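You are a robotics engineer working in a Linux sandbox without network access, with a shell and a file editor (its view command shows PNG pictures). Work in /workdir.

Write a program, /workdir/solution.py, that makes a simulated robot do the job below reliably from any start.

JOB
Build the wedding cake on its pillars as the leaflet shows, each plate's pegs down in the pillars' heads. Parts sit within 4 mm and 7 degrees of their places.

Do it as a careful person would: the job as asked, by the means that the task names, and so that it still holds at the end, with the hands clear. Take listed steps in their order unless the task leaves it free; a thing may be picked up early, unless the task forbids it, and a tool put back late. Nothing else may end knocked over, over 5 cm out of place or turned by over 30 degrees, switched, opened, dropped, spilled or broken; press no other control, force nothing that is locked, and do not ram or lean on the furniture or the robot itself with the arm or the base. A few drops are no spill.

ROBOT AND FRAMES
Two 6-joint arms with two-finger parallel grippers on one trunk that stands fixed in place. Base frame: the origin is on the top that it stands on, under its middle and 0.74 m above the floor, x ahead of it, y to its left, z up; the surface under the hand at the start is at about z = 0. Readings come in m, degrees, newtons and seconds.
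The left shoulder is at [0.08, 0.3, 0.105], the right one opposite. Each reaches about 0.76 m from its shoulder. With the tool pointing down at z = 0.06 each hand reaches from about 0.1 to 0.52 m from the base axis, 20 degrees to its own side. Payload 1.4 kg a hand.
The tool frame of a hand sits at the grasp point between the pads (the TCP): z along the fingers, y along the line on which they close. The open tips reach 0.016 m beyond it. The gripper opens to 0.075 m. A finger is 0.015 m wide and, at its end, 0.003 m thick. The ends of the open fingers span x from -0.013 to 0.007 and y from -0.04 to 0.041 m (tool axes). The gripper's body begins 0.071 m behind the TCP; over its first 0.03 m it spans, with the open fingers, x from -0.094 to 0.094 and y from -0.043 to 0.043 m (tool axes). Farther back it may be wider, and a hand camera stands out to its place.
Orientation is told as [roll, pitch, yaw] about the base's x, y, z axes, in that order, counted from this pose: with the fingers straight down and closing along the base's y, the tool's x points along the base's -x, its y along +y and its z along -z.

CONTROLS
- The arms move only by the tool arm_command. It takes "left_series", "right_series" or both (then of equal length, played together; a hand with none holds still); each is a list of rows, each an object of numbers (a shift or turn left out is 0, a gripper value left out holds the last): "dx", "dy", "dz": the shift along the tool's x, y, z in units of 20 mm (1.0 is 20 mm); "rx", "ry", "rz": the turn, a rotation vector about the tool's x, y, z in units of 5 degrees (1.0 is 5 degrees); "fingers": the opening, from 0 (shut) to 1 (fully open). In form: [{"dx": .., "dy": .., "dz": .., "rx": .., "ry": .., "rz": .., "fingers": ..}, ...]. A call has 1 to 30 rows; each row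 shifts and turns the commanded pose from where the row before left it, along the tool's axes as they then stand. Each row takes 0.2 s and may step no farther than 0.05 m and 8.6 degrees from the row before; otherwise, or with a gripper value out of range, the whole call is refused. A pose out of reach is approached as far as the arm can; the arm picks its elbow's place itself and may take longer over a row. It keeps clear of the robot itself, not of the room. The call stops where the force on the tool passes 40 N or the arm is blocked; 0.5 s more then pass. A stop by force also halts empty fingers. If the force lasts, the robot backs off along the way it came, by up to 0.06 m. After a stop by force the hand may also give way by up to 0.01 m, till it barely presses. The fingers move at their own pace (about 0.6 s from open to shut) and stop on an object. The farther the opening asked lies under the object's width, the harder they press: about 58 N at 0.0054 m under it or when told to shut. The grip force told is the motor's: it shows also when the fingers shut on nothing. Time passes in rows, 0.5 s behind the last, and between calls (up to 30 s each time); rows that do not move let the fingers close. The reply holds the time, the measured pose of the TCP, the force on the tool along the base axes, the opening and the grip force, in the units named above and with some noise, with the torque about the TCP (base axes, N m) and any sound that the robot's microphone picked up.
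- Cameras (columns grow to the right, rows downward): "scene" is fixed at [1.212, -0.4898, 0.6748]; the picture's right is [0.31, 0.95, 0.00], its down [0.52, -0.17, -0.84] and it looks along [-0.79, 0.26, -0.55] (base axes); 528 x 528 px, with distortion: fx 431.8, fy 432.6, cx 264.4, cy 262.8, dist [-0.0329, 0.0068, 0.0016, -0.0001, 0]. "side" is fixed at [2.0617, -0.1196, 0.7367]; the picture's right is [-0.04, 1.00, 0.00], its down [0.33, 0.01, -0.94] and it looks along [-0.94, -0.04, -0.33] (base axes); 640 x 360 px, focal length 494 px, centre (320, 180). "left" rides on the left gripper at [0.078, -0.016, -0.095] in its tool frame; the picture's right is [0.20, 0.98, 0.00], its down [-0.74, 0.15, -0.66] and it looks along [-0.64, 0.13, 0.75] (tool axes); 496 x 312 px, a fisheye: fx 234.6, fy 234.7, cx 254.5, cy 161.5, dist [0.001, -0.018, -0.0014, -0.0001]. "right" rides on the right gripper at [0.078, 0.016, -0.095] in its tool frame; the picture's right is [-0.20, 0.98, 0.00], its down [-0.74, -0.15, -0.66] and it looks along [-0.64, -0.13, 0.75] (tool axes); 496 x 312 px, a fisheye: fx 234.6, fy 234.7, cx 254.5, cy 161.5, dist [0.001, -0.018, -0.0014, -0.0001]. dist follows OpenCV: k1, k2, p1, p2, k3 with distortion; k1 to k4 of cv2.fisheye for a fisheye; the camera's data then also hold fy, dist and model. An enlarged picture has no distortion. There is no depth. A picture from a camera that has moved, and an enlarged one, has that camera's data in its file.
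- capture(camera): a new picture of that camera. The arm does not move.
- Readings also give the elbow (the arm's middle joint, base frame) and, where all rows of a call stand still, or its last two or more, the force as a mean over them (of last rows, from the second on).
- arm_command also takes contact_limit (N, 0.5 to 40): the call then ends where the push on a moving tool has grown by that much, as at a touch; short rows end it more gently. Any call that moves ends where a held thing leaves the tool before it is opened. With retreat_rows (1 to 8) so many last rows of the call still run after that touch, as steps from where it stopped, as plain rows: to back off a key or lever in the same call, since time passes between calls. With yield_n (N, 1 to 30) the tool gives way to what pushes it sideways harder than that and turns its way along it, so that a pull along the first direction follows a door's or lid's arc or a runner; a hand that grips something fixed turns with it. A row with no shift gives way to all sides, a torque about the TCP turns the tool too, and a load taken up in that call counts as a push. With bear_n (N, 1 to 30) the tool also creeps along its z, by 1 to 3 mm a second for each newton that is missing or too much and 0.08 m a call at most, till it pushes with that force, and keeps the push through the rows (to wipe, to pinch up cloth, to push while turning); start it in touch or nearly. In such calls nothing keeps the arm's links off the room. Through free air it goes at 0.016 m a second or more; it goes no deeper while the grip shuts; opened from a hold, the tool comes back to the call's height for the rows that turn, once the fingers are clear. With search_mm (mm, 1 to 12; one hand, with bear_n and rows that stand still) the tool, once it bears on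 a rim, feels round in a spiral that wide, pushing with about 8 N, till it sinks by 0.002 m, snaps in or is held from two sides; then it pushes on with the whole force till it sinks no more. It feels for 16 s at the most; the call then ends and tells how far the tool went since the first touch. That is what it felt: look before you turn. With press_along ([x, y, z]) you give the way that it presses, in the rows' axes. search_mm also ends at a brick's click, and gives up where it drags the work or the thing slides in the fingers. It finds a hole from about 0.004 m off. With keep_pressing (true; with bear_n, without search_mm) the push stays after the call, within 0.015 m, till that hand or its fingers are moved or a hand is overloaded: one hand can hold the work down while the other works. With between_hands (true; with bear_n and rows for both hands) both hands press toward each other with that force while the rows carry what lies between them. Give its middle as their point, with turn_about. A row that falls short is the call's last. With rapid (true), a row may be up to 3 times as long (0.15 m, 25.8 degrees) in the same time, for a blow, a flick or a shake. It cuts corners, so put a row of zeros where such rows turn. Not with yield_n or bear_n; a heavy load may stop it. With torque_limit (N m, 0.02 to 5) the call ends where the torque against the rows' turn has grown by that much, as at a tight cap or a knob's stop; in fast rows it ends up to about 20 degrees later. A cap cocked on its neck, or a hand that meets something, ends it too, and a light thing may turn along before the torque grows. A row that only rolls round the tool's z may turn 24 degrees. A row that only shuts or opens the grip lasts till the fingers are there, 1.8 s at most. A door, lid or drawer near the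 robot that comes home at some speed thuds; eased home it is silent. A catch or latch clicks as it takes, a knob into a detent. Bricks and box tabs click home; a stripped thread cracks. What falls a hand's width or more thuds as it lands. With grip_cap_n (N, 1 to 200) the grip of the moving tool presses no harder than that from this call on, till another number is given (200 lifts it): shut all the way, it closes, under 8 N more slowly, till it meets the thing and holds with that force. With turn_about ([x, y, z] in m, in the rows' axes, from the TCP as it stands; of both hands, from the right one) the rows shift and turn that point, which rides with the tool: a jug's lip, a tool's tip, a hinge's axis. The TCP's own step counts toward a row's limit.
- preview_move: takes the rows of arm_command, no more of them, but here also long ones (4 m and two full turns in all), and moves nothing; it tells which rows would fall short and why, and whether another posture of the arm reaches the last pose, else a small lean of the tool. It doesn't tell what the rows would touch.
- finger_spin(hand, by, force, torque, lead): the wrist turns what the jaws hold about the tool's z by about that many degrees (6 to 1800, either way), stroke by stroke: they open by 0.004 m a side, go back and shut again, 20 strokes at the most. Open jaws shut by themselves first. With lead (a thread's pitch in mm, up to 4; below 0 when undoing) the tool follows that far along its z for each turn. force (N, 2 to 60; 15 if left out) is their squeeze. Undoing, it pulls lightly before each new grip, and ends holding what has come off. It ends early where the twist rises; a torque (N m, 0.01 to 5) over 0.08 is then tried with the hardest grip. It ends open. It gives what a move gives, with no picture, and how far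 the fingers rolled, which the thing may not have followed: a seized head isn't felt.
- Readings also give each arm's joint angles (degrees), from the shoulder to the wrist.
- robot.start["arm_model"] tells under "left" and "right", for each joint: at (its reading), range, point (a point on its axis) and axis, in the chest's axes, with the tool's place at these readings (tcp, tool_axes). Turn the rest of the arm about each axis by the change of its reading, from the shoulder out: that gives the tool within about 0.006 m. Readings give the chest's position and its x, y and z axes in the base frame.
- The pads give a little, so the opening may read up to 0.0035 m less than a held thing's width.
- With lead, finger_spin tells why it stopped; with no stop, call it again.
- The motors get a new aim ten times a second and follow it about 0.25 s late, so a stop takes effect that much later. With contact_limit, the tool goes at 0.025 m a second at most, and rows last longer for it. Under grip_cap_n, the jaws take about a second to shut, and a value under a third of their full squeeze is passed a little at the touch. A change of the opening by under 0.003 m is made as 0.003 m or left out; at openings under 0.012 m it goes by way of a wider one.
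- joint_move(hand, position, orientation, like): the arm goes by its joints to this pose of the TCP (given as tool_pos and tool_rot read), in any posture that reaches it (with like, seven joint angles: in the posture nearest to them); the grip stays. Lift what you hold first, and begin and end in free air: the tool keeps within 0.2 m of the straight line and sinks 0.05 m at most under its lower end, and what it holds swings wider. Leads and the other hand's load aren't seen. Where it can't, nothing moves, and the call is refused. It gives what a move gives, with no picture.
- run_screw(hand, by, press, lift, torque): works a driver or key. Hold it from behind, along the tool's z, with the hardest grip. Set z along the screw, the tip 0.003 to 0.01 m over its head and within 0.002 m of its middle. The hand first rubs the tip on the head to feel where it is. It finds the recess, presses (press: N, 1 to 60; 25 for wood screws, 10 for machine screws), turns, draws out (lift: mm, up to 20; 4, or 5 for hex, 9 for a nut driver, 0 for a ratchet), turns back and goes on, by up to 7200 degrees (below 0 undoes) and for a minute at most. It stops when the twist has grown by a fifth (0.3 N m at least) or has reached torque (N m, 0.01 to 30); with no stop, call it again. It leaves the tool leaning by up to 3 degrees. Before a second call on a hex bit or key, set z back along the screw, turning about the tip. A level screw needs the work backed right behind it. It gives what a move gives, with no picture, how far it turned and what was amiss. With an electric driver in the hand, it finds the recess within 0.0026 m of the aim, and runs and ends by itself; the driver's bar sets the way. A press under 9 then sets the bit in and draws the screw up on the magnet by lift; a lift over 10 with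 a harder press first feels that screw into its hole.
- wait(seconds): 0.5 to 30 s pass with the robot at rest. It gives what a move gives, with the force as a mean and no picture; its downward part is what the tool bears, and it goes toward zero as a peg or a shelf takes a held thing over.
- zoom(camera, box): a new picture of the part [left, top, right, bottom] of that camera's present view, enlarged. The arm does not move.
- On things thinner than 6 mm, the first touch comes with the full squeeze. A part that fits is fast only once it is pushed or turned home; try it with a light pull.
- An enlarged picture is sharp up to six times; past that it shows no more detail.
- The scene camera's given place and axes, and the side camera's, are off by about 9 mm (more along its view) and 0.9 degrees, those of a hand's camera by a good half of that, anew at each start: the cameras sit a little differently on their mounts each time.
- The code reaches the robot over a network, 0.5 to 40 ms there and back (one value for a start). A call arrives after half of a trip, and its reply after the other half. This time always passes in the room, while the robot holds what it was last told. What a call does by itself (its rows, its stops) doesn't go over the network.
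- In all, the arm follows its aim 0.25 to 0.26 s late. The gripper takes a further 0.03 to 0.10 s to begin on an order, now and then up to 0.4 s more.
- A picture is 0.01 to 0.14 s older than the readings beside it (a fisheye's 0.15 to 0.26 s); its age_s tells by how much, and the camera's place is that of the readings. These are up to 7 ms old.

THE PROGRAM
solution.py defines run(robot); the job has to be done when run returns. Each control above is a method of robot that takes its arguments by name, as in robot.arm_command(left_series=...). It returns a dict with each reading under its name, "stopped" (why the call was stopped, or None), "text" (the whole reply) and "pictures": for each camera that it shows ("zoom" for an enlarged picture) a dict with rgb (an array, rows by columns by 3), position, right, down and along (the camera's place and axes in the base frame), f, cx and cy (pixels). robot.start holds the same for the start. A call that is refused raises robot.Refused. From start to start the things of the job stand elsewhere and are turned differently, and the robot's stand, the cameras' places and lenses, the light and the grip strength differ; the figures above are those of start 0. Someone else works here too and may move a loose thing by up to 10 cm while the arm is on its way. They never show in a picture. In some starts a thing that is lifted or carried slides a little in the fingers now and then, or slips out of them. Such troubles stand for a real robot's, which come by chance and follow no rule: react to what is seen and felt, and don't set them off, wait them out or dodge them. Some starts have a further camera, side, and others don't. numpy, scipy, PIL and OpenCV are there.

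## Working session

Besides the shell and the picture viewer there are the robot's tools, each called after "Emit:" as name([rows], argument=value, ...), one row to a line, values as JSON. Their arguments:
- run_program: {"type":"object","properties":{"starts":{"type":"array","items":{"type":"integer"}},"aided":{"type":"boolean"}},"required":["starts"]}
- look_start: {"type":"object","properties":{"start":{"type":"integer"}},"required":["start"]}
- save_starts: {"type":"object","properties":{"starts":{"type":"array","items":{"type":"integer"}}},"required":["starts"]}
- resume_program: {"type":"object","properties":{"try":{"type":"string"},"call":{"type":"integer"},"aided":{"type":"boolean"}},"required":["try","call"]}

Start 0 reads:
time: 0.0
left_tool_pos: [0.3997, 0.2974, 0.1087]
left_tool_rot: [-0.2, -0.4, 0.0]
left_force: [-0.1, 0.5, 0.4]
left_torque: [-0.01, -0.01, -0.01]
left_grip_width: 0.0749
left_finger_force: 0.1
left_joint angles: [0.3, 24.6, 0.0, 78.3, 76.8, 89.8, 0.3]
left_elbow: [0.1901, 0.299, 0.3451]
right_tool_pos: [0.3976, -0.298, 0.1313]
right_tool_rot: [0.1, 0.1, -0.1]
right_force: [0.0, 0.1, 0.6]
right_torque: [0.01, -0.02, 0.0]
right_grip_width: 0.0749
right_finger_force: 0.0
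right_joint angles: [0.2, 24.9, 0.0, 72.7, 82.5, 89.9, 0.3]
right_elbow: [0.1911, -0.299, 0.3451]
chest position: [-0.0001, -0.0, 0.1049]
chest axes: [[1.0, 0.0, 0.0], [0.0, 1.0, 0.0], [0.0, 0.0, 1.0]]
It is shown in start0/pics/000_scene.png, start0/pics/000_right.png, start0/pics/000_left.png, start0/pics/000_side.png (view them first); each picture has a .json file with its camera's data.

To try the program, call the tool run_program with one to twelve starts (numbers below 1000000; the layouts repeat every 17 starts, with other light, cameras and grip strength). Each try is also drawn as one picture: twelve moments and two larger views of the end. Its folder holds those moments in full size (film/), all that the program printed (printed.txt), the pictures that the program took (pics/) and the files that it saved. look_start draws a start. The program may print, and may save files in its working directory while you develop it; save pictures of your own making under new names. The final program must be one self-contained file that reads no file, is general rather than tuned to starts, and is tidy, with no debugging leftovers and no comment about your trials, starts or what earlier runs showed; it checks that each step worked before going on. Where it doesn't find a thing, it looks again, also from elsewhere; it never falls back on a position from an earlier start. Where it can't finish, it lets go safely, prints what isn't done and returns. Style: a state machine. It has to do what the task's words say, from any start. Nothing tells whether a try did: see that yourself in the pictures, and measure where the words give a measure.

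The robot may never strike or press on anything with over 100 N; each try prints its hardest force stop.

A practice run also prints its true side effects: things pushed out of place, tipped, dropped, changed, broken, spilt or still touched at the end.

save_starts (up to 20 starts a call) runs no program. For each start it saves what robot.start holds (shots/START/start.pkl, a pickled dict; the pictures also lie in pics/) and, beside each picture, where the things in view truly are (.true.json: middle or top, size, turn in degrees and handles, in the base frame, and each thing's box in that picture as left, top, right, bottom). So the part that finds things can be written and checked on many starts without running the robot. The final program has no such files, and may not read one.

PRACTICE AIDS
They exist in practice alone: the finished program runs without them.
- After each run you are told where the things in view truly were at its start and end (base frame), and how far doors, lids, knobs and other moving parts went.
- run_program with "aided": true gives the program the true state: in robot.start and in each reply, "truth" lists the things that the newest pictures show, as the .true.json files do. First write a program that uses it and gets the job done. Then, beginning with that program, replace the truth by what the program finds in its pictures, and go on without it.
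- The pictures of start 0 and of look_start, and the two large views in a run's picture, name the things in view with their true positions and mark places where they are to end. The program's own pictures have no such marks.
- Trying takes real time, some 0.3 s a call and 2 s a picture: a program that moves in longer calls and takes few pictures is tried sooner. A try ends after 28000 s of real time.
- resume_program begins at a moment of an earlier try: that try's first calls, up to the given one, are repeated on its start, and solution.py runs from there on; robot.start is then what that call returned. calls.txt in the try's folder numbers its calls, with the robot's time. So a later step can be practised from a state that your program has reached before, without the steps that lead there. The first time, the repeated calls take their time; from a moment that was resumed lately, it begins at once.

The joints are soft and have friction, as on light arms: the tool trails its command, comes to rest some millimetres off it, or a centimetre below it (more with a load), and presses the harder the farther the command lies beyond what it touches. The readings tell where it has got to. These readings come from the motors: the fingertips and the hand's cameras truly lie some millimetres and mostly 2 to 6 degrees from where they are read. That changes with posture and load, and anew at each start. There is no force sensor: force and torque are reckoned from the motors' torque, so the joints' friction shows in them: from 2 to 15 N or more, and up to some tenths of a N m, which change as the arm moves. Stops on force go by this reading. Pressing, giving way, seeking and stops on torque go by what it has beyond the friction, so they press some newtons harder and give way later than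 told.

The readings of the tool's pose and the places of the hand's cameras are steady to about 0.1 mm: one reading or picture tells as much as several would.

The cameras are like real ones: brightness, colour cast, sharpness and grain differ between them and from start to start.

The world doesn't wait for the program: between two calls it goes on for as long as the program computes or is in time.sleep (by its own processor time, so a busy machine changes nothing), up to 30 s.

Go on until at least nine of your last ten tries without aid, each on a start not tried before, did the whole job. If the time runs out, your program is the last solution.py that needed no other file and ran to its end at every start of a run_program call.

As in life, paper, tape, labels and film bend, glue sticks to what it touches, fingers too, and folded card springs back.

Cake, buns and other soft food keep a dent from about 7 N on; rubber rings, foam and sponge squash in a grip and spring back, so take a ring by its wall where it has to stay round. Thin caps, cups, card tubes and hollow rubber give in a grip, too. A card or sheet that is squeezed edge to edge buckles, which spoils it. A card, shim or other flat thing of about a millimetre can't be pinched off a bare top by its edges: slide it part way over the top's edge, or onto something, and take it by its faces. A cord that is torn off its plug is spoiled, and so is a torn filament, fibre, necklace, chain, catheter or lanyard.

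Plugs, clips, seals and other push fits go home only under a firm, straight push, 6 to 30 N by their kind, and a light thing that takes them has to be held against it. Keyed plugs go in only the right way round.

```bash
cd /workdir; ls -laR . | head -50; for f in start0/pics/*.json; do echo $f; cat $f; echo; done; nproc; free -g; python3 -c "import cv2, scipy, numpy; print(cv2.__version__, scipy.__version__, numpy.__version__)"
```

```text
.:
total 16
drwxr-xr-x  4 agent agent 4096 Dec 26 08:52 .
drwxr-xr-x 22 root  root  4096 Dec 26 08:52 ..
drwxr-xr-x  2 agent agent 4096 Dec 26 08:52 pics
drwxr-xr-x  3 agent agent 4096 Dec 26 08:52 start0

./pics:
total 8
drwxr-xr-x 2 agent agent 4096 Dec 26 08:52 .
drwxr-xr-x 4 agent agent 4096 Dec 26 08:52 ..

./start0:
total 12
drwxr-xr-x 3 agent agent 4096 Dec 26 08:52 .
drwxr-xr-x 4 agent agent 4096 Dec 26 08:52 ..
drwxr-xr-x 2 agent agent 4096 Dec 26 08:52 pics

./start0/pics:
total 1104
drwxr-xr-x 2 agent agent   4096 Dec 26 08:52 .
drwxr-xr-x 3 agent agent   4096 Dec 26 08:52 ..
-rw-r--r-- 1 agent agent    275 Jan  1  1970 000_left.json
-rw-r--r-- 1 agent agent 193306 Jan  1  1970 000_left.png
-rw-r--r-- 1 agent agent    276 Jan  1  1970 000_right.json
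-rw-r--r-- 1 agent agent 245988 Jan  1  1970 000_right.png
-rw-r--r-- 1 agent agent    274 Jan  1  1970 000_scene.json
-rw-r--r-- 1 agent agent 374482 Jan  1  1970 000_scene.png
-rw-r--r-- 1 agent agent    197 Jan  1  1970 000_side.json
-rw-r--r-- 1 agent agent 279785 Jan  1  1970 000_side.png
start0/pics/000_left.json
{"position": [0.3208, 0.2815, 0.2038], "right": [-0.2023, 0.9793, -0.0052], "down": [0.7349, 0.1554, 0.6602], "along": [0.6473, 0.1298, -0.7511], "f": 234.6, "cx": 254.5, "cy": 161.5, "fy": 234.7, "dist": [0.001, -0.018, -0.0014, -0.0001], "model": "fisheye", "age_s": 0.182}
start0/pics/000_right.json
{"position": [0.3209, -0.2828, 0.2252], "right": [0.2053, 0.9787, 0.0015], "down": [0.7392, -0.1561, 0.6551], "along": [0.6414, -0.1333, -0.7556], "f": 234.6, "cx": 254.5, "cy": 161.5, "fy": 234.7, "dist": [0.001, -0.018, -0.0014, -0.0001], "model": "fisheye", "age_s": 0.155}
start0/pics/000_scene.json
{"position": [1.212, -0.4898, 0.6748], "right": [0.3124, 0.95, 0.0], "down": [0.5214, -0.1714, -0.8359], "along": [-0.7941, 0.2611, -0.5488], "f": 431.8, "cx": 264.4, "cy": 262.8, "fy": 432.6, "dist": [-0.0329, 0.0068, 0.0016, -0.0001, 0], "model": "radial", "age_s": 0.013}
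start0/pics/000_side.json
{"position": [2.0617, -0.1196, 0.7367], "right": [-0.0439, 0.999, 0.0], "down": [0.329, 0.0145, -0.9442], "along": [-0.9433, -0.0415, -0.3293], "f": 494.5, "cx": 320.0, "cy": 180.0, "age_s": 0.039}
2
               total        used        free      shared  buff/cache   available
Mem:               3           0           3           0           0           3
Swap:              0           0           0
4.12.0 1.16.1 2.3.5
```

View /workdir/start0/pics/000_scene.png

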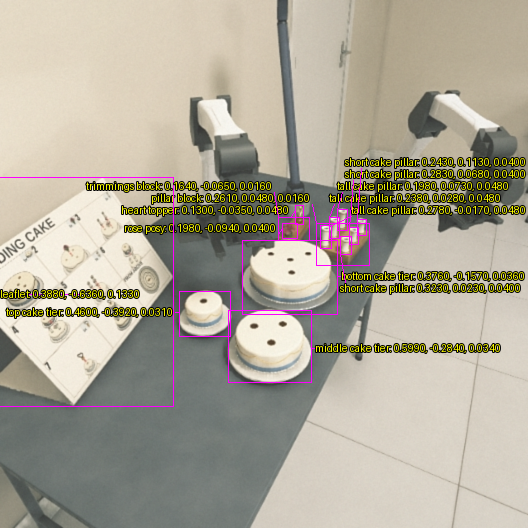

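View /workdir/start0/pics/000_right.png

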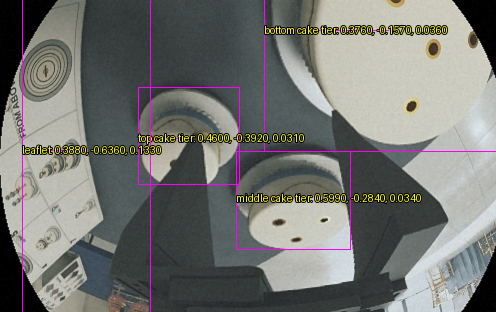

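View /workdir/start0/pics/000_left.png

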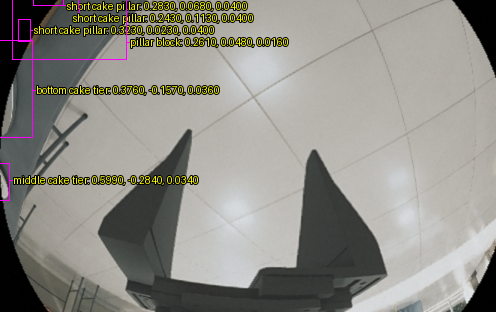

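View /workdir/start0/pics/000_side.png

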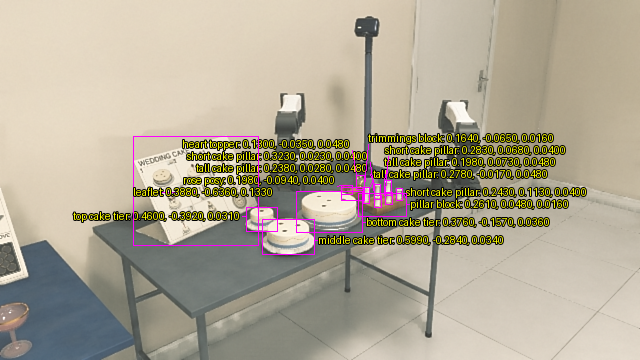

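Emit:
save_starts(starts=[0,1,2,3,4,5,6,7,8,9,10,11,12,13,14,15,16])

```text
shots/0: start.pkl, pics/000_scene.true.json, pics/000_right.true.json, pics/000_left.true.json, pics/000_side.true.json
shots/1: start.pkl, pics/000_scene.true.json, pics/000_right.true.json, pics/000_left.true.json, pics/000_side.true.json
shots/2: start.pkl, pics/000_scene.true.json, pics/000_right.true.json, pics/000_left.true.json, pics/000_side.true.json
shots/3: start.pkl, pics/000_scene.true.json, pics/000_right.true.json, pics/000_left.true.json, pics/000_side.true.json
shots/4: start.pkl, pics/000_scene.true.json, pics/000_right.true.json, pics/000_left.true.json, pics/000_side.true.json
shots/5: start.pkl, pics/000_scene.true.json, pics/000_right.true.json, pics/000_left.true.json, pics/000_side.true.json
shots/6: start.pkl, pics/000_scene.true.json, pics/000_right.true.json, pics/000_left.true.json, pics/000_side.true.json
shots/7: start.pkl, pics/000_scene.true.json, pics/000_right.true.json, pics/000_left.true.json, pics/000_side.true.json
shots/8: start.pkl, pics/000_scene.true.json, pics/000_right.true.json, pics/000_left.true.json, pics/000_side.true.json
shots/9: start.pkl, pics/000_scene.true.json, pics/000_right.true.json, pics/000_left.true.json, pics/000_side.true.json
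shots/10: start.pkl, pics/000_scene.true.json, pics/000_right.true.json, pics/000_left.true.json, pics/000_side.true.json
shots/11: start.pkl, pics/000_scene.true.json, pics/000_right.true.json, pics/000_left.true.json, pics/000_side.true.json
shots/12: start.pkl, pics/000_scene.true.json, pics/000_right.true.json, pics/000_left.true.json, pics/000_side.true.json
shots/13: start.pkl, pics/000_scene.true.json, pics/000_right.true.json, pics/000_left.true.json, pics/000_side.true.json
shots/14: start.pkl, pics/000_scene.true.json, pics/000_right.true.json, pics/000_left.true.json, pics/000_side.true.json
shots/15: start.pkl, pics/000_scene.true.json, pics/000_right.true.json, pics/000_left.true.json, pics/000_side.true.json
shots/16: start.pkl, pics/000_scene.true.json, pics/000_right.true.json, pics/000_left.true.json, pics/000_side.true.json
```

```bash
cd /workdir; ls -R shots | head -40; cat shots/0/pics/*scene*.true.json
```

```text
shots:
0
1
10
11
12
13
14
15
16
2
3
4
5
6
7
8
9

shots/0:
pics
start.pkl

shots/0/pics:
000_left.json
000_left.png
000_left.true.json
000_right.json
000_right.png
000_right.true.json
000_scene.json
000_scene.png
000_scene.true.json
000_side.json
000_side.png
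000_side.true.json

shots/1:
pics
start.pkl
{"time_s": 0.0, "things": [{"name": "bottom cake tier", "centre": [0.376, -0.157, 0.036], "size": [0.244, 0.244, 0.072], "yaw": 133.0, "tilt": 0, "foot_top_z": [0.0, 0.072], "box": [242, 240, 337, 314]}, {"name": "middle cake tier", "centre": [0.599, -0.284, 0.034], "size": [0.172, 0.172, 0.067], "yaw": 138.0, "tilt": 0, "foot_top_z": [0.0, 0.067], "box": [228, 310, 311, 382]}, {"name": "top cake tier", "centre": [0.46, -0.392, 0.031], "size": [0.116, 0.116, 0.062], "yaw": 131.0, "tilt": 0, "foot_top_z": [0.0, 0.062], "box": [179, 291, 230, 336]}, {"name": "tall cake pillar", "centre": [0.278, -0.017, 0.048], "size": [0.024, 0.024, 0.078], "yaw": -48.0, "tilt": 0, "foot_top_z": [0.009, 0.087], "box": [320, 225, 331, 248]}, {"name": "tall cake pillar", "centre": [0.238, 0.028, 0.048], "size": [0.024, 0.024, 0.078], "yaw": -48.0, "tilt": 0, "foot_top_z": [0.009, 0.087], "box": [329, 217, 339, 238]}, {"name": "tall cake pillar", "centre": [0.198, 0.073, 0.048], "size": [0.024, 0.024, 0.078], "yaw": -48.0, "tilt": 0, "foot_top_z": [0.009, 0.087], "box": [337, 209, 347, 230]}, {"name": "short cake pillar", "centre": [0.323, 0.023, 0.04], "size": [0.024, 0.024, 0.062], "yaw": -48.0, "tilt": 0, "foot_top_z": [0.009, 0.071], "box": [340, 236, 351, 254]}, {"name": "short cake pillar", "centre": [0.283, 0.068, 0.04], "size": [0.024, 0.024, 0.062], "yaw": -48.0, "tilt": 0, "foot_top_z": [0.009, 0.071], "box": [349, 227, 358, 244]}, {"name": "short cake pillar", "centre": [0.243, 0.113, 0.04], "size": [0.024, 0.024, 0.062], "yaw": -48.0, "tilt": 0, "foot_top_z": [0.009, 0.071], "box": [357, 219, 366, 235]}, {"name": "rose posy", "centre": [0.198, -0.094, 0.04], "size": [0.044, 0.044, 0.061], "yaw": -41.0, "tilt": 0, "foot_top_z": [0.009, 0.07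], "box": [282, 223, 297, 238]}, {"name": "heart topper", "centre": [0.13, -0.035, 0.048], "size": [0.05, 0.022, 0.077], "yaw": 139.0, "tilt": 0, "foot_top_z": [0.009, 0.086], "box": [295, 205, 303, 224]}, {"name": "pillar block", "centre": [0.261, 0.048, 0.016], "size": [0.16, 0.1, 0.031], "yaw": 132.0, "tilt": 0, "foot_top_z": [0.0, 0.031], "box": [316, 223, 369, 265]}, {"name": "leaflet", "centre": [0.388, -0.636, 0.133], "size": [0.42, 0.193, 0.265], "yaw": 147.0, "tilt": 0, "foot_top_z": [0.0, 0.265], "box": [-4, 177, 173, 406]}, {"name": "trimmings block", "centre": [0.164, -0.065, 0.016], "size": [0.14, 0.05, 0.031], "yaw": 139.0, "tilt": 0, "foot_top_z": [0.0, 0.031], "box": [278, 217, 309, 240]}]}
```

```bash
cd /workdir; cat > /tmp/a.py <<'E'
import pickle, json, numpy as np
from PIL import Image
s=pickle.load(open('shots/0/start.pkl','rb'))
for k,v in s.items():
    if k=='pictures':
        for c,p in v.items(): print(c,{kk:(vv if kk!='rgb' else vv.shape) for kk,vv in p.items()})
    else: print(k,':',v)
ims=[]
for i in range(17):
    s=pickle.load(open(f'shots/{i}/start.pkl','rb'))
    print(i, s['pictures']['scene']['position'], s['pictures']['scene']['along'], s['pictures']['scene']['rgb'].shape, s['pictures']['scene']['f'], s['left_tool_pos'], s['right_tool_pos'], s['chest position'], s['pictures']['left']['rgb'].shape, s['pictures']['left']['f'])
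    ims.append(s['pictures']['scene']['rgb'])
    t=json.load(open(f'shots/{i}/pics/000_scene.true.json'))
    for th in t['things']: print('    ',th['name'],th['centre'],th['size'],th['yaw'])
for k in range(3):
    W=Image.new('RGB',(528*3,528*2))
    for j,im in enumerate(ims[k*6:k*6+6]):
        W.paste(Image.fromarray(im),((j%3)*528,(j//3)*528))
    W.save(f'/tmp/m{k}.png')
E
python3 /tmp/a.py
```

```text
stopped : None
text : time: 0.0
left_tool_pos: [0.3997, 0.2974, 0.1087]
left_tool_rot: [-0.2, -0.4, 0.0]
left_force: [-0.1, 0.5, 0.4]
left_torque: [-0.01, -0.01, -0.01]
left_grip_width: 0.0749
left_finger_force: 0.1
left_joint angles: [0.3, 24.6, 0.0, 78.3, 76.8, 89.8, 0.3]
left_elbow: [0.1901, 0.299, 0.3451]
right_tool_pos: [0.3976, -0.298, 0.1313]
right_tool_rot: [0.1, 0.1, -0.1]
right_force: [0.0, 0.1, 0.6]
right_torque: [0.01, -0.02, 0.0]
right_grip_width: 0.0749
right_finger_force: 0.0
right_joint angles: [0.2, 24.9, 0.0, 72.7, 82.5, 89.9, 0.3]
right_elbow: [0.1911, -0.299, 0.3451]
chest position: [-0.0001, -0.0, 0.1049]
chest axes: [[1.0, 0.0, 0.0], [0.0, 1.0, 0.0], [0.0, 0.0, 1.0]]
time : 0.0
left_tool_pos : [0.3997, 0.2974, 0.1087]
left_tool_rot : [-0.2, -0.4, 0.0]
left_force : [-0.1, 0.5, 0.4]
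left_torque : [-0.01, -0.01, -0.01]
left_grip_width : 0.0749
left_finger_force : 0.1
left_joint angles : [0.3, 24.6, 0.0, 78.3, 76.8, 89.8, 0.3]
left_elbow : [0.1901, 0.299, 0.3451]
right_tool_pos : [0.3976, -0.298, 0.1313]
right_tool_rot : [0.1, 0.1, -0.1]
right_force : [0.0, 0.1, 0.6]
right_torque : [0.01, -0.02, 0.0]
right_grip_width : 0.0749
right_finger_force : 0.0
right_joint angles : [0.2, 24.9, 0.0, 72.7, 82.5, 89.9, 0.3]
right_elbow : [0.1911, -0.299, 0.3451]
chest position : [-0.0001, -0.0, 0.1049]
chest axes : [[1.0, 0.0, 0.0], [0.0, 1.0, 0.0], [0.0, 0.0, 1.0]]
scene {'position': array([ 1.212 , -0.4898,  0.6748]), 'right': array([0.3124, 0.95  , 0.    ]), 'down': array([ 0.5214, -0.1714, -0.8359]), 'along': array([-0.7941,  0.2611, -0.5488]), 'f': 431.8, 'cx': 264.4, 'cy': 262.8, 'fy': 432.6, 'dist': array([-0.0329,  0.0068,  0.0016, -0.0001,  0.    ]), 'model': 'radial', 'age_s': 0.013, 'rgb': (528, 528, 3)}
right {'position': array([ 0.3209, -0.2828,  0.2252]), 'right': array([0.2053, 0.9787, 0.0015]), 'down': array([ 0.7392, -0.1561,  0.6551]), 'along': array([ 0.6414, -0.1333, -0.7556]), 'f': 234.6, 'cx': 254.5, 'cy': 161.5, 'fy': 234.7, 'dist': array([ 0.001 , -0.018 , -0.0014, -0.0001]), 'model': 'fisheye', 'age_s': 0.155, 'rgb': (312, 496, 3)}
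left {'position': array([0.3208, 0.2815, 0.2038]), 'right': array([-0.2023,  0.9793, -0.0052]), 'down': array([0.7349, 0.1554, 0.6602]), 'along': array([ 0.6473,  0.1298, -0.7511]), 'f': 234.6, 'cx': 254.5, 'cy': 161.5, 'fy': 234.7, 'dist': array([ 0.001 , -0.018 , -0.0014, -0.0001]), 'model': 'fisheye', 'age_s': 0.182, 'rgb': (312, 496, 3)}
side {'position': array([ 2.0617, -0.1196,  0.7367]), 'right': array([-0.0439,  0.999 ,  0.    ]), 'down': array([ 0.329 ,  0.0145, -0.9442]), 'along': array([-0.9433, -0.0415, -0.3293]), 'f': 494.5, 'cx': 320.0, 'cy': 180.0, 'age_s': 0.039, 'rgb': (360, 640, 3)}
arm_model : {'left': {'at': [0.26, 24.58, 0.0, 78.26, 76.79, 89.79, 0.26], 'range': [[-148.0, 173.0], [-88.0, 118.0], [0.0, 0.0], [2.0, 175.0], [-88.0, 88.0], [2.0, 178.0], [-118.0, 118.0]], 'point': [[0.06, 0.3, -0.0409], [0.08, 0.2999, 0.0], [0.08, 0.2999, 0.0], [0.1898, 0.2994, 0.2401], [0.442, 0.2982, 0.2442], [0.482, 0.2981, 0.1704], [0.4427, 0.2981, 0.1349]], 'axis': [[0.0, 0.0, -1.0], [0.0046, 1.0, 0.0], [0.0, 0.0, 0.0], [0.0046, 1.0, 0.0], [0.0046, 1.0, 0.0], [1.0, -0.0046, 0.0064], [-0.0064, 0.0038, 1.0]], 'slides': [False, False, False, False, False, False, False], 'tcp': [0.3996, 0.2976, 0.0036], 'tool_axes': [[-1.0, -0.0001, -0.0064], [0.0, 1.0, -0.0038], [0.0064, -0.0038, -1.0]]}, 'right': {'at': [0.23, 24.89, 0.0, 72.7, 82.46, 89.88, 0.34], 'range': [[-148.0, 173.0], [-88.0, 118.0], [0.0, 0.0], [2.0, 175.0], [-88.0, 88.0], [2.0, 178.0], [-118.0, 118.0]], 'point': [[0.06, -0.3, -0.0409], [0.08, -0.2999, 0.0], [0.08, -0.2999, 0.0], [0.1911, -0.2994, 0.2395], [0.4419, -0.2984, 0.2666], [0.4813, -0.2983, 0.1925], [0.4418, -0.2984, 0.1573]], 'axis': [[0.0, 0.0, 1.0], [-0.0041, 1.0, 0.0], [0.0, 0.0, 0.0], [-0.0041, 1.0, 0.0], [-0.0041, 1.0, 0.0], [-1.0, -0.0041, 0.0011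], [-0.0011, 0.0021, -1.0]], 'slides': [False, False, False, False, False, False, False], 'tcp': [0.3977, -0.298, 0.0263], 'tool_axes': [[-1.0, 0.0019, 0.0011], [0.0019, 1.0, 0.0021], [-0.0011, 0.0021, -1.0]]}}
0 [ 1.212  -0.4898  0.6748] [-0.7941  0.2611 -0.5488] (528, 528, 3) 431.8 [0.3997, 0.2974, 0.1087] [0.3976, -0.298, 0.1313] [-0.0001, -0.0, 0.1049] (312, 496, 3) 234.6
     bottom cake tier [0.376, -0.157, 0.036] [0.244, 0.244, 0.072] 133.0
     middle cake tier [0.599, -0.284, 0.034] [0.172, 0.172, 0.067] 138.0
     top cake tier [0.46, -0.392, 0.031] [0.116, 0.116, 0.062] 131.0
     tall cake pillar [0.278, -0.017, 0.048] [0.024, 0.024, 0.078] -48.0
     tall cake pillar [0.238, 0.028, 0.048] [0.024, 0.024, 0.078] -48.0
     tall cake pillar [0.198, 0.073, 0.048] [0.024, 0.024, 0.078] -48.0
     short cake pillar [0.323, 0.023, 0.04] [0.024, 0.024, 0.062] -48.0
     short cake pillar [0.283, 0.068, 0.04] [0.024, 0.024, 0.062] -48.0
     short cake pillar [0.243, 0.113, 0.04] [0.024, 0.024, 0.062] -48.0
     rose posy [0.198, -0.094, 0.04] [0.044, 0.044, 0.061] -41.0
     heart topper [0.13, -0.035, 0.048] [0.05, 0.022, 0.077] 139.0
     pillar block [0.261, 0.048, 0.016] [0.16, 0.1, 0.031] 132.0
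     leaflet [0.388, -0.636, 0.133] [0.42, 0.193, 0.265] 147.0
     trimmings block [0.164, -0.065, 0.016] [0.14, 0.05, 0.031] 139.0
1 [ 1.2293 -0.5901  0.698 ] [-0.7872  0.3    -0.5388] (528, 528, 3) 425.8 [0.3994, 0.2982, 0.1101] [0.3966, -0.2979, 0.1312] [-0.0001, -0.0, 0.1051] (312, 496, 3) 234.6
     bottom cake tier [0.359, -0.142, 0.036] [0.244, 0.244, 0.072] 130.0
     middle cake tier [0.613, -0.281, 0.034] [0.172, 0.172, 0.067] 140.0
     top cake tier [0.444, -0.372, 0.031] [0.116, 0.116, 0.062] 137.0
     tall cake pillar [0.254, 0.025, 0.048] [0.024, 0.024, 0.078] -47.0
     tall cake pillar [0.212, 0.069, 0.048] [0.024, 0.024, 0.078] -47.0
     tall cake pillar [0.171, 0.112, 0.048] [0.024, 0.024, 0.078] -47.0
     short cake pillar [0.297, 0.066, 0.04] [0.024, 0.024, 0.062] -47.0
     short cake pillar [0.256, 0.11, 0.04] [0.024, 0.024, 0.062] -47.0
     short cake pillar [0.215, 0.153, 0.04] [0.024, 0.024, 0.062] -47.0
     rose posy [0.182, -0.044, 0.04] [0.044, 0.044, 0.061] -37.0
     heart topper [0.109, 0.01, 0.048] [0.05, 0.022, 0.077] 143.0
     pillar block [0.234, 0.089, 0.016] [0.16, 0.1, 0.031] 133.0
     leaflet [0.388, -0.64, 0.133] [0.42, 0.193, 0.265] 122.0
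     trimmings block [0.146, -0.017, 0.016] [0.14, 0.05, 0.031] 143.0
2 [ 1.0259 -0.2294  0.8957] [-0.5965  0.0029 -0.8026] (528, 528, 3) 491.4 [0.3996, 0.2973, 0.1181] [0.3985, -0.2979, 0.1309] [0.0, 0.0001, 0.105] (312, 496, 3) 234.6
     bottom cake tier [0.383, -0.16, 0.036] [0.244, 0.244, 0.072] 138.0
     middle cake tier [0.63, -0.297, 0.034] [0.172, 0.172, 0.067] 134.0
     top cake tier [0.473, -0.422, 0.031] [0.116, 0.116, 0.062] 110.0
     tall cake pillar [0.3, 0.046, 0.048] [0.024, 0.024, 0.078] -29.0
     tall cake pillar [0.247, 0.075, 0.048] [0.024, 0.024, 0.078] -29.0
     tall cake pillar [0.195, 0.105, 0.048] [0.024, 0.024, 0.078] -29.0
     short cake pillar [0.329, 0.099, 0.04] [0.024, 0.024, 0.062] -29.0
     short cake pillar [0.277, 0.128, 0.04] [0.024, 0.024, 0.062] -29.0
     short cake pillar [0.224, 0.157, 0.04] [0.024, 0.024, 0.062] -29.0
     rose posy [0.146, -0.155, 0.04] [0.044, 0.044, 0.061] -46.0
     heart topper [0.084, -0.09, 0.048] [0.05, 0.022, 0.077] 134.0
     pillar block [0.262, 0.102, 0.016] [0.16, 0.1, 0.031] 151.0
     leaflet [0.294, -0.558, 0.133] [0.42, 0.193, 0.265] 144.0
     trimmings block [0.115, -0.123, 0.016] [0.14, 0.05, 0.031] 134.0
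3 [ 1.1299 -0.2551  0.9103] [-0.6652  0.0567 -0.7445] (528, 528, 3) 415.9 [0.3972, 0.2982, 0.1321] [0.3989, -0.2978, 0.1308] [0.0, 0.0, 0.1051] (312, 496, 3) 234.6
     bottom cake tier [0.351, -0.162, 0.036] [0.244, 0.244, 0.072] 135.0
     middle cake tier [0.604, -0.277, 0.034] [0.172, 0.172, 0.067] 132.0
     top cake tier [0.458, -0.389, 0.031] [0.116, 0.116, 0.062] 130.0
     tall cake pillar [0.264, 0.035, 0.048] [0.024, 0.024, 0.078] -38.0
     tall cake pillar [0.217, 0.072, 0.048] [0.024, 0.024, 0.078] -38.0
     tall cake pillar [0.169, 0.109, 0.048] [0.024, 0.024, 0.078] -38.0
     short cake pillar [0.301, 0.083, 0.04] [0.024, 0.024, 0.062] -38.0
     short cake pillar [0.253, 0.12, 0.04] [0.024, 0.024, 0.062] -38.0
     short cake pillar [0.206, 0.156, 0.04] [0.024, 0.024, 0.062] -38.0
     rose posy [0.144, -0.016, 0.04] [0.044, 0.044, 0.061] -65.0
     heart topper [0.105, 0.066, 0.048] [0.05, 0.022, 0.077] 115.0
     pillar block [0.235, 0.096, 0.016] [0.16, 0.1, 0.031] 142.0
     leaflet [0.398, -0.591, 0.133] [0.42, 0.193, 0.265] 134.0
     trimmings block [0.124, 0.025, 0.016] [0.14, 0.05, 0.031] 115.0
4 [ 1.1786 -0.4693  0.6526] [-0.7759  0.2622 -0.5738] (528, 528, 3) 424.2 [0.3985, 0.2977, 0.1254] [0.3978, -0.2985, 0.1309] [0.0001, -0.0002, 0.1051] (312, 496, 3) 234.6
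     bottom cake tier [0.404, -0.15, 0.036] [0.244, 0.244, 0.072] 146.0
     middle cake tier [0.646, -0.333, 0.034] [0.172, 0.172, 0.067] 135.0
     top cake tier [0.476, -0.414, 0.031] [0.116, 0.116, 0.062] 136.0
     tall cake pillar [0.258, 0.009, 0.048] [0.024, 0.024, 0.078] -53.0
     tall cake pillar [0.222, 0.057, 0.048] [0.024, 0.024, 0.078] -53.0
     tall cake pillar [0.185, 0.105, 0.048] [0.024, 0.024, 0.078] -53.0
     short cake pillar [0.306, 0.046, 0.04] [0.024, 0.024, 0.062] -53.0
     short cake pillar [0.269, 0.093, 0.04] [0.024, 0.024, 0.062] -53.0
     short cake pillar [0.233, 0.141, 0.04] [0.024, 0.024, 0.062] -53.0
     rose posy [0.193, -0.081, 0.04] [0.044, 0.044, 0.061] -29.0
     heart topper [0.114, -0.037, 0.048] [0.05, 0.022, 0.077] 151.0
     leaflet [0.292, -0.536, 0.133] [0.42, 0.193, 0.265] 121.0
     pillar block [0.245, 0.075, 0.016] [0.16, 0.1, 0.031] 127.0
     trimmings block [0.154, -0.059, 0.016] [0.14, 0.05, 0.031] 151.0
5 [ 1.203  -0.3328  0.6849] [-0.7723  0.1687 -0.6125] (528, 528, 3) 462.2 [0.3984, 0.298, 0.1251] [0.3985, -0.298, 0.1306] [0.0002, 0.0001, 0.1049] (312, 496, 3) 234.6
     bottom cake tier [0.368, -0.205, 0.036] [0.244, 0.244, 0.072] 132.0
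     middle cake tier [0.655, -0.324, 0.034] [0.172, 0.172, 0.067] 142.0
     top cake tier [0.482, -0.439, 0.031] [0.116, 0.116, 0.062] 127.0
     tall cake pillar [0.261, 0.009, 0.048] [0.024, 0.024, 0.078] -48.0
     tall cake pillar [0.221, 0.053, 0.048] [0.024, 0.024, 0.078] -48.0
     tall cake pillar [0.18, 0.097, 0.048] [0.024, 0.024, 0.078] -48.0
     short cake pillar [0.305, 0.049, 0.04] [0.024, 0.024, 0.062] -48.0
     short cake pillar [0.265, 0.093, 0.04] [0.024, 0.024, 0.062] -48.0
     short cake pillar [0.225, 0.138, 0.04] [0.024, 0.024, 0.062] -48.0
     rose posy [0.165, -0.115, 0.04] [0.044, 0.044, 0.061] -71.0
     heart topper [0.136, -0.03, 0.048] [0.05, 0.022, 0.077] 109.0
     leaflet [0.284, -0.515, 0.133] [0.42, 0.193, 0.265] 139.0
     pillar block [0.243, 0.073, 0.016] [0.16, 0.1, 0.031] 132.0
     trimmings block [0.15, -0.073, 0.016] [0.14, 0.05, 0.031] 109.0
6 [ 1.1825 -0.4164  0.8215] [-0.7056  0.1731 -0.6871] (528, 528, 3) 426.8 [0.398, 0.2979, 0.1327] [0.398, -0.2982, 0.1308] [0.0, 0.0001, 0.105] (312, 496, 3) 234.6
     bottom cake tier [0.38, -0.164, 0.036] [0.244, 0.244, 0.072] 130.0
     middle cake tier [0.647, -0.323, 0.034] [0.172, 0.172, 0.067] 125.0
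     top cake tier [0.466, -0.398, 0.031] [0.116, 0.116, 0.062] 140.0
     tall cake pillar [0.254, 0.032, 0.048] [0.024, 0.024, 0.078] -59.0
     tall cake pillar [0.223, 0.084, 0.048] [0.024, 0.024, 0.078] -59.0
     tall cake pillar [0.192, 0.136, 0.048] [0.024, 0.024, 0.078] -59.0
     short cake pillar [0.305, 0.063, 0.04] [0.024, 0.024, 0.062] -59.0
     short cake pillar [0.275, 0.115, 0.04] [0.024, 0.024, 0.062] -59.0
     short cake pillar [0.244, 0.166, 0.04] [0.024, 0.024, 0.062] -59.0
     rose posy [0.146, -0.111, 0.04] [0.044, 0.044, 0.061] -57.0
     heart topper [0.097, -0.036, 0.048] [0.05, 0.022, 0.077] 123.0
     pillar block [0.249, 0.099, 0.016] [0.16, 0.1, 0.031] 121.0
     leaflet [0.367, -0.613, 0.133] [0.42, 0.193, 0.265] 131.0
     trimmings block [0.121, -0.073, 0.016] [0.14, 0.05, 0.031] 123.0
7 [ 1.0051 -0.3585  0.8919] [-0.5837  0.1905 -0.7893] (528, 528, 3) 419.5 [0.3985, 0.2976, 0.1264] [0.3997, -0.2982, 0.1302] [-0.0, 0.0, 0.105] (312, 496, 3) 234.6
     bottom cake tier [0.355, -0.19, 0.036] [0.244, 0.244, 0.072] 142.0
     middle cake tier [0.624, -0.309, 0.034] [0.172, 0.172, 0.067] 138.0
     top cake tier [0.487, -0.421, 0.031] [0.116, 0.116, 0.062] 142.0
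     tall cake pillar [0.284, 0.044, 0.048] [0.024, 0.024, 0.078] -29.0
     tall cake pillar [0.232, 0.073, 0.048] [0.024, 0.024, 0.078] -29.0
     tall cake pillar [0.179, 0.102, 0.048] [0.024, 0.024, 0.078] -29.0
     short cake pillar [0.313, 0.097, 0.04] [0.024, 0.024, 0.062] -29.0
     short cake pillar [0.261, 0.126, 0.04] [0.024, 0.024, 0.062] -29.0
     short cake pillar [0.208, 0.155, 0.04] [0.024, 0.024, 0.062] -29.0
     rose posy [0.195, -0.057, 0.04] [0.044, 0.044, 0.061] -18.0
     heart topper [0.11, -0.029, 0.048] [0.05, 0.022, 0.077] 162.0
     pillar block [0.246, 0.099, 0.016] [0.16, 0.1, 0.031] 151.0
     leaflet [0.252, -0.543, 0.133] [0.42, 0.193, 0.265] 133.0
     trimmings block [0.153, -0.043, 0.016] [0.14, 0.05, 0.031] 162.0
8 [ 0.9912 -0.373   0.9781] [-0.5158  0.157  -0.8422] (528, 528, 3) 405.1 [0.3988, 0.2977, 0.1258] [0.397, -0.2978, 0.1311] [-0.0, 0.0, 0.105] (312, 496, 3) 234.6
     bottom cake tier [0.378, -0.184, 0.036] [0.244, 0.244, 0.072] 133.0
     middle cake tier [0.66, -0.328, 0.034] [0.172, 0.172, 0.067] 143.0
     top cake tier [0.452, -0.443, 0.031] [0.116, 0.116, 0.062] 146.0
     tall cake pillar [0.315, 0.025, 0.048] [0.024, 0.024, 0.078] -35.0
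     tall cake pillar [0.266, 0.06, 0.048] [0.024, 0.024, 0.078] -35.0
     tall cake pillar [0.217, 0.094, 0.048] [0.024, 0.024, 0.078] -35.0
     short cake pillar [0.35, 0.074, 0.04] [0.024, 0.024, 0.062] -35.0
     short cake pillar [0.301, 0.109, 0.04] [0.024, 0.024, 0.062] -35.0
     short cake pillar [0.252, 0.143, 0.04] [0.024, 0.024, 0.062] -35.0
     rose posy [0.162, -0.153, 0.04] [0.044, 0.044, 0.061] -27.0
     heart topper [0.082, -0.112, 0.048] [0.05, 0.022, 0.077] 153.0
     pillar block [0.283, 0.084, 0.016] [0.16, 0.1, 0.031] 145.0
     trimmings block [0.122, -0.133, 0.016] [0.14, 0.05, 0.031] 153.0
     leaflet [0.315, -0.64, 0.133] [0.42, 0.193, 0.265] 139.0
9 [ 1.153  -0.3481  0.8898] [-0.6846  0.0932 -0.7229] (528, 528, 3) 410.6 [0.399, 0.2977, 0.1312] [0.3984, -0.2977, 0.1308] [0.0001, -0.0, 0.105] (312, 496, 3) 234.6
     bottom cake tier [0.412, -0.123, 0.036] [0.244, 0.244, 0.072] 131.0
     middle cake tier [0.602, -0.278, 0.034] [0.172, 0.172, 0.067] 139.0
     top cake tier [0.446, -0.407, 0.031] [0.116, 0.116, 0.062] 114.0
     tall cake pillar [0.258, 0.038, 0.048] [0.024, 0.024, 0.078] -58.0
     tall cake pillar [0.226, 0.088, 0.048] [0.024, 0.024, 0.078] -58.0
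     tall cake pillar [0.194, 0.139, 0.048] [0.024, 0.024, 0.078] -58.0
     short cake pillar [0.308, 0.07, 0.04] [0.024, 0.024, 0.062] -58.0
     short cake pillar [0.276, 0.12, 0.04] [0.024, 0.024, 0.062] -58.0
     short cake pillar [0.244, 0.171, 0.04] [0.024, 0.024, 0.062] -58.0
     rose posy [0.222, -0.193, 0.04] [0.044, 0.044, 0.061] -49.0
     heart topper [0.162, -0.125, 0.048] [0.05, 0.022, 0.077] 131.0
     pillar block [0.251, 0.104, 0.016] [0.16, 0.1, 0.031] 122.0
     trimmings block [0.192, -0.159, 0.016] [0.14, 0.05, 0.031] 131.0
     leaflet [0.336, -0.629, 0.133] [0.42, 0.193, 0.265] 121.0
10 [ 1.1149 -0.4187  0.9158] [-0.6363  0.1732 -0.7518] (528, 528, 3) 434.1 [0.3988, 0.2979, 0.1314] [0.398, -0.2976, 0.1308] [-0.0, -0.0, 0.1049] (312, 496, 3) 234.6
     bottom cake tier [0.379, -0.162, 0.036] [0.244, 0.244, 0.072] 133.0
     middle cake tier [0.635, -0.338, 0.034] [0.172, 0.172, 0.067] 138.0
     top cake tier [0.467, -0.43, 0.031] [0.116, 0.116, 0.062] 136.0
     tall cake pillar [0.248, 0.036, 0.048] [0.024, 0.024, 0.078] -62.0
     tall cake pillar [0.22, 0.089, 0.048] [0.024, 0.024, 0.078] -62.0
     tall cake pillar [0.192, 0.142, 0.048] [0.024, 0.024, 0.078] -62.0
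     short cake pillar [0.301, 0.064, 0.04] [0.024, 0.024, 0.062] -62.0
     short cake pillar [0.273, 0.117, 0.04] [0.024, 0.024, 0.062] -62.0
     short cake pillar [0.245, 0.17, 0.04] [0.024, 0.024, 0.062] -62.0
     rose posy [0.193, -0.078, 0.04] [0.044, 0.044, 0.061] -60.0
     heart topper [0.148, 0.0, 0.048] [0.05, 0.022, 0.077] 120.0
     pillar block [0.246, 0.103, 0.016] [0.16, 0.1, 0.031] 118.0
     leaflet [0.39, -0.628, 0.133] [0.42, 0.193, 0.265] 133.0
     trimmings block [0.171, -0.039, 0.016] [0.14, 0.05, 0.031] 120.0
11 [ 1.0062 -0.2713  0.9037] [-0.5902  0.0483 -0.8058] (528, 528, 3) 505.6 [0.3996, 0.2976, 0.1153] [0.3966, -0.2983, 0.1315] [0.0, -0.0001, 0.1048] (312, 496, 3) 234.6
     bottom cake tier [0.406, -0.145, 0.036] [0.244, 0.244, 0.072] 133.0
     middle cake tier [0.609, -0.298, 0.034] [0.172, 0.172, 0.067] 136.0
     top cake tier [0.505, -0.431, 0.031] [0.116, 0.116, 0.062] 131.0
     tall cake pillar [0.27, 0.036, 0.048] [0.024, 0.024, 0.078] -47.0
     tall cake pillar [0.229, 0.08, 0.048] [0.024, 0.024, 0.078] -47.0
     tall cake pillar [0.187, 0.124, 0.048] [0.024, 0.024, 0.078] -47.0
     short cake pillar [0.313, 0.077, 0.04] [0.024, 0.024, 0.062] -47.0
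     short cake pillar [0.272, 0.121, 0.04] [0.024, 0.024, 0.062] -47.0
     short cake pillar [0.231, 0.165, 0.04] [0.024, 0.024, 0.062] -47.0
     rose posy [0.166, -0.062, 0.04] [0.044, 0.044, 0.061] -71.0
     heart topper [0.136, 0.023, 0.048] [0.05, 0.022, 0.077] 109.0
     pillar block [0.25, 0.101, 0.016] [0.16, 0.1, 0.031] 133.0
     leaflet [0.305, -0.57, 0.133] [0.42, 0.193, 0.265] 148.0
     trimmings block [0.151, -0.019, 0.016] [0.14, 0.05, 0.031] 109.0
12 [ 1.0585 -0.4163  0.9084] [-0.6377  0.1981 -0.7444] (528, 528, 3) 403.4 [0.3973, 0.2978, 0.1318] [0.3996, -0.2982, 0.1303] [0.0001, 0.0001, 0.1052] (312, 496, 3) 234.6
     bottom cake tier [0.343, -0.127, 0.036] [0.244, 0.244, 0.072] 140.0
     middle cake tier [0.583, -0.271, 0.034] [0.172, 0.172, 0.067] 132.0
     top cake tier [0.378, -0.421, 0.031] [0.116, 0.116, 0.062] 131.0
     tall cake pillar [0.266, 0.052, 0.048] [0.024, 0.024, 0.078] -36.0
     tall cake pillar [0.218, 0.088, 0.048] [0.024, 0.024, 0.078] -36.0
     tall cake pillar [0.169, 0.123, 0.048] [0.024, 0.024, 0.078] -36.0
     short cake pillar [0.301, 0.101, 0.04] [0.024, 0.024, 0.062] -36.0
     short cake pillar [0.253, 0.136, 0.04] [0.024, 0.024, 0.062] -36.0
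     short cake pillar [0.205, 0.172, 0.04] [0.024, 0.024, 0.062] -36.0
     rose posy [0.158, -0.026, 0.04] [0.044, 0.044, 0.061] -59.0
     heart topper [0.112, 0.052, 0.048] [0.05, 0.022, 0.077] 121.0
     pillar block [0.235, 0.112, 0.016] [0.16, 0.1, 0.031] 144.0
     leaflet [0.286, -0.641, 0.133] [0.42, 0.193, 0.265] 136.0
     trimmings block [0.135, 0.013, 0.016] [0.14, 0.05, 0.031] 121.0
13 [1.1966 0.0914 0.7601] [-0.7666 -0.2026 -0.6093] (528, 528, 3) 364.2 [0.3962, 0.2985, 0.1315] [0.3989, -0.2978, 0.1308] [-0.0, -0.0, 0.1051] (312, 496, 3) 234.6
     bottom cake tier [0.382, -0.122, 0.036] [0.244, 0.244, 0.072] 134.0
     middle cake tier [0.58, -0.257, 0.034] [0.172, 0.172, 0.067] 139.0
     top cake tier [0.426, -0.36, 0.031] [0.116, 0.116, 0.062] 136.0
     tall cake pillar [0.29, 0.031, 0.048] [0.024, 0.024, 0.078] -40.0
     tall cake pillar [0.244, 0.069, 0.048] [0.024, 0.024, 0.078] -40.0
     tall cake pillar [0.198, 0.108, 0.048] [0.024, 0.024, 0.078] -40.0
     short cake pillar [0.328, 0.077, 0.04] [0.024, 0.024, 0.062] -40.0
     short cake pillar [0.282, 0.115, 0.04] [0.024, 0.024, 0.062] -40.0
     short cake pillar [0.236, 0.154, 0.04] [0.024, 0.024, 0.062] -40.0
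     rose posy [0.178, -0.05, 0.04] [0.044, 0.044, 0.061] -78.0
     heart topper [0.159, 0.038, 0.048] [0.05, 0.022, 0.077] 102.0
     pillar block [0.263, 0.092, 0.016] [0.16, 0.1, 0.031] 140.0
     leaflet [0.386, -0.644, 0.133] [0.42, 0.193, 0.265] 151.0
     trimmings block [0.169, -0.006, 0.016] [0.14, 0.05, 0.031] 102.0
14 [ 1.1555 -0.173   0.8643] [-0.6899 -0.0074 -0.7239] (528, 528, 3) 398.4 [0.3986, 0.298, 0.131] [0.3977, -0.2978, 0.1307] [0.0001, -0.0001, 0.1049] (312, 496, 3) 234.6
     bottom cake tier [0.374, -0.116, 0.036] [0.244, 0.244, 0.072] 144.0
     middle cake tier [0.616, -0.281, 0.034] [0.172, 0.172, 0.067] 131.0
     top cake tier [0.456, -0.402, 0.031] [0.116, 0.116, 0.062] 123.0
     tall cake pillar [0.265, 0.059, 0.048] [0.024, 0.024, 0.078] -44.0
     tall cake pillar [0.222, 0.1, 0.048] [0.024, 0.024, 0.078] -44.0
     tall cake pillar [0.178, 0.142, 0.048] [0.024, 0.024, 0.078] -44.0
     short cake pillar [0.307, 0.102, 0.04] [0.024, 0.024, 0.062] -44.0
     short cake pillar [0.263, 0.144, 0.04] [0.024, 0.024, 0.062] -44.0
     short cake pillar [0.22, 0.185, 0.04] [0.024, 0.024, 0.062] -44.0
     rose posy [0.185, 0.021, 0.04] [0.044, 0.044, 0.061] -27.0
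     heart topper [0.105, 0.061, 0.048] [0.05, 0.022, 0.077] 153.0
     pillar block [0.242, 0.122, 0.016] [0.16, 0.1, 0.031] 136.0
     leaflet [0.297, -0.611, 0.133] [0.42, 0.193, 0.265] 131.0
     trimmings block [0.145, 0.041, 0.016] [0.14, 0.05, 0.031] 153.0
15 [ 1.2258 -0.4468  0.6718] [-0.7973  0.236  -0.5555] (528, 528, 3) 411.5 [0.3996, 0.2977, 0.1181] [0.3999, -0.298, 0.1307] [0.0001, 0.0, 0.105] (312, 496, 3) 234.6
     bottom cake tier [0.367, -0.199, 0.036] [0.244, 0.244, 0.072] 130.0
     middle cake tier [0.622, -0.325, 0.034] [0.172, 0.172, 0.067] 135.0
     top cake tier [0.445, -0.441, 0.031] [0.116, 0.116, 0.062] 113.0
     tall cake pillar [0.284, 0.042, 0.048] [0.024, 0.024, 0.078] -38.0
     tall cake pillar [0.236, 0.079, 0.048] [0.024, 0.024, 0.078] -38.0
     tall cake pillar [0.189, 0.116, 0.048] [0.024, 0.024, 0.078] -38.0
     short cake pillar [0.321, 0.089, 0.04] [0.024, 0.024, 0.062] -38.0
     short cake pillar [0.274, 0.126, 0.04] [0.024, 0.024, 0.062] -38.0
     short cake pillar [0.227, 0.163, 0.04] [0.024, 0.024, 0.062] -38.0
     rose posy [0.231, -0.078, 0.04] [0.044, 0.044, 0.061] -67.0
     heart topper [0.196, 0.005, 0.048] [0.05, 0.022, 0.077] 113.0
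     pillar block [0.255, 0.103, 0.016] [0.16, 0.1, 0.031] 142.0
     leaflet [0.31, -0.601, 0.133] [0.42, 0.193, 0.265] 136.0
     trimmings block [0.213, -0.036, 0.016] [0.14, 0.05, 0.031] 113.0
16 [ 1.2489 -0.2457  0.7269] [-0.7992  0.0631 -0.5977] (528, 528, 3) 395.1 [0.3993, 0.2974, 0.1201] [0.399, -0.298, 0.1307] [0.0, -0.0, 0.1051] (312, 496, 3) 234.6
     bottom cake tier [0.395, -0.109, 0.036] [0.244, 0.244, 0.072] 137.0
     middle cake tier [0.605, -0.301, 0.034] [0.172, 0.172, 0.067] 141.0
     top cake tier [0.428, -0.364, 0.031] [0.116, 0.116, 0.062] 135.0
     tall cake pillar [0.301, 0.037, 0.048] [0.024, 0.024, 0.078] -28.0
     tall cake pillar [0.248, 0.066, 0.048] [0.024, 0.024, 0.078] -28.0
     tall cake pillar [0.195, 0.094, 0.048] [0.024, 0.024, 0.078] -28.0
     short cake pillar [0.329, 0.09, 0.04] [0.024, 0.024, 0.062] -28.0
     short cake pillar [0.277, 0.118, 0.04] [0.024, 0.024, 0.062] -28.0
     short cake pillar [0.224, 0.147, 0.04] [0.024, 0.024, 0.062] -28.0
     rose posy [0.149, -0.146, 0.04] [0.044, 0.044, 0.061] -52.0
     heart topper [0.093, -0.076, 0.048] [0.05, 0.022, 0.077] 128.0
     pillar block [0.262, 0.092, 0.016] [0.16, 0.1, 0.031] 152.0
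     leaflet [0.347, -0.611, 0.133] [0.42, 0.193, 0.265] 141.0
     trimmings block [0.121, -0.111, 0.016] [0.14, 0.05, 0.031] 128.0
```

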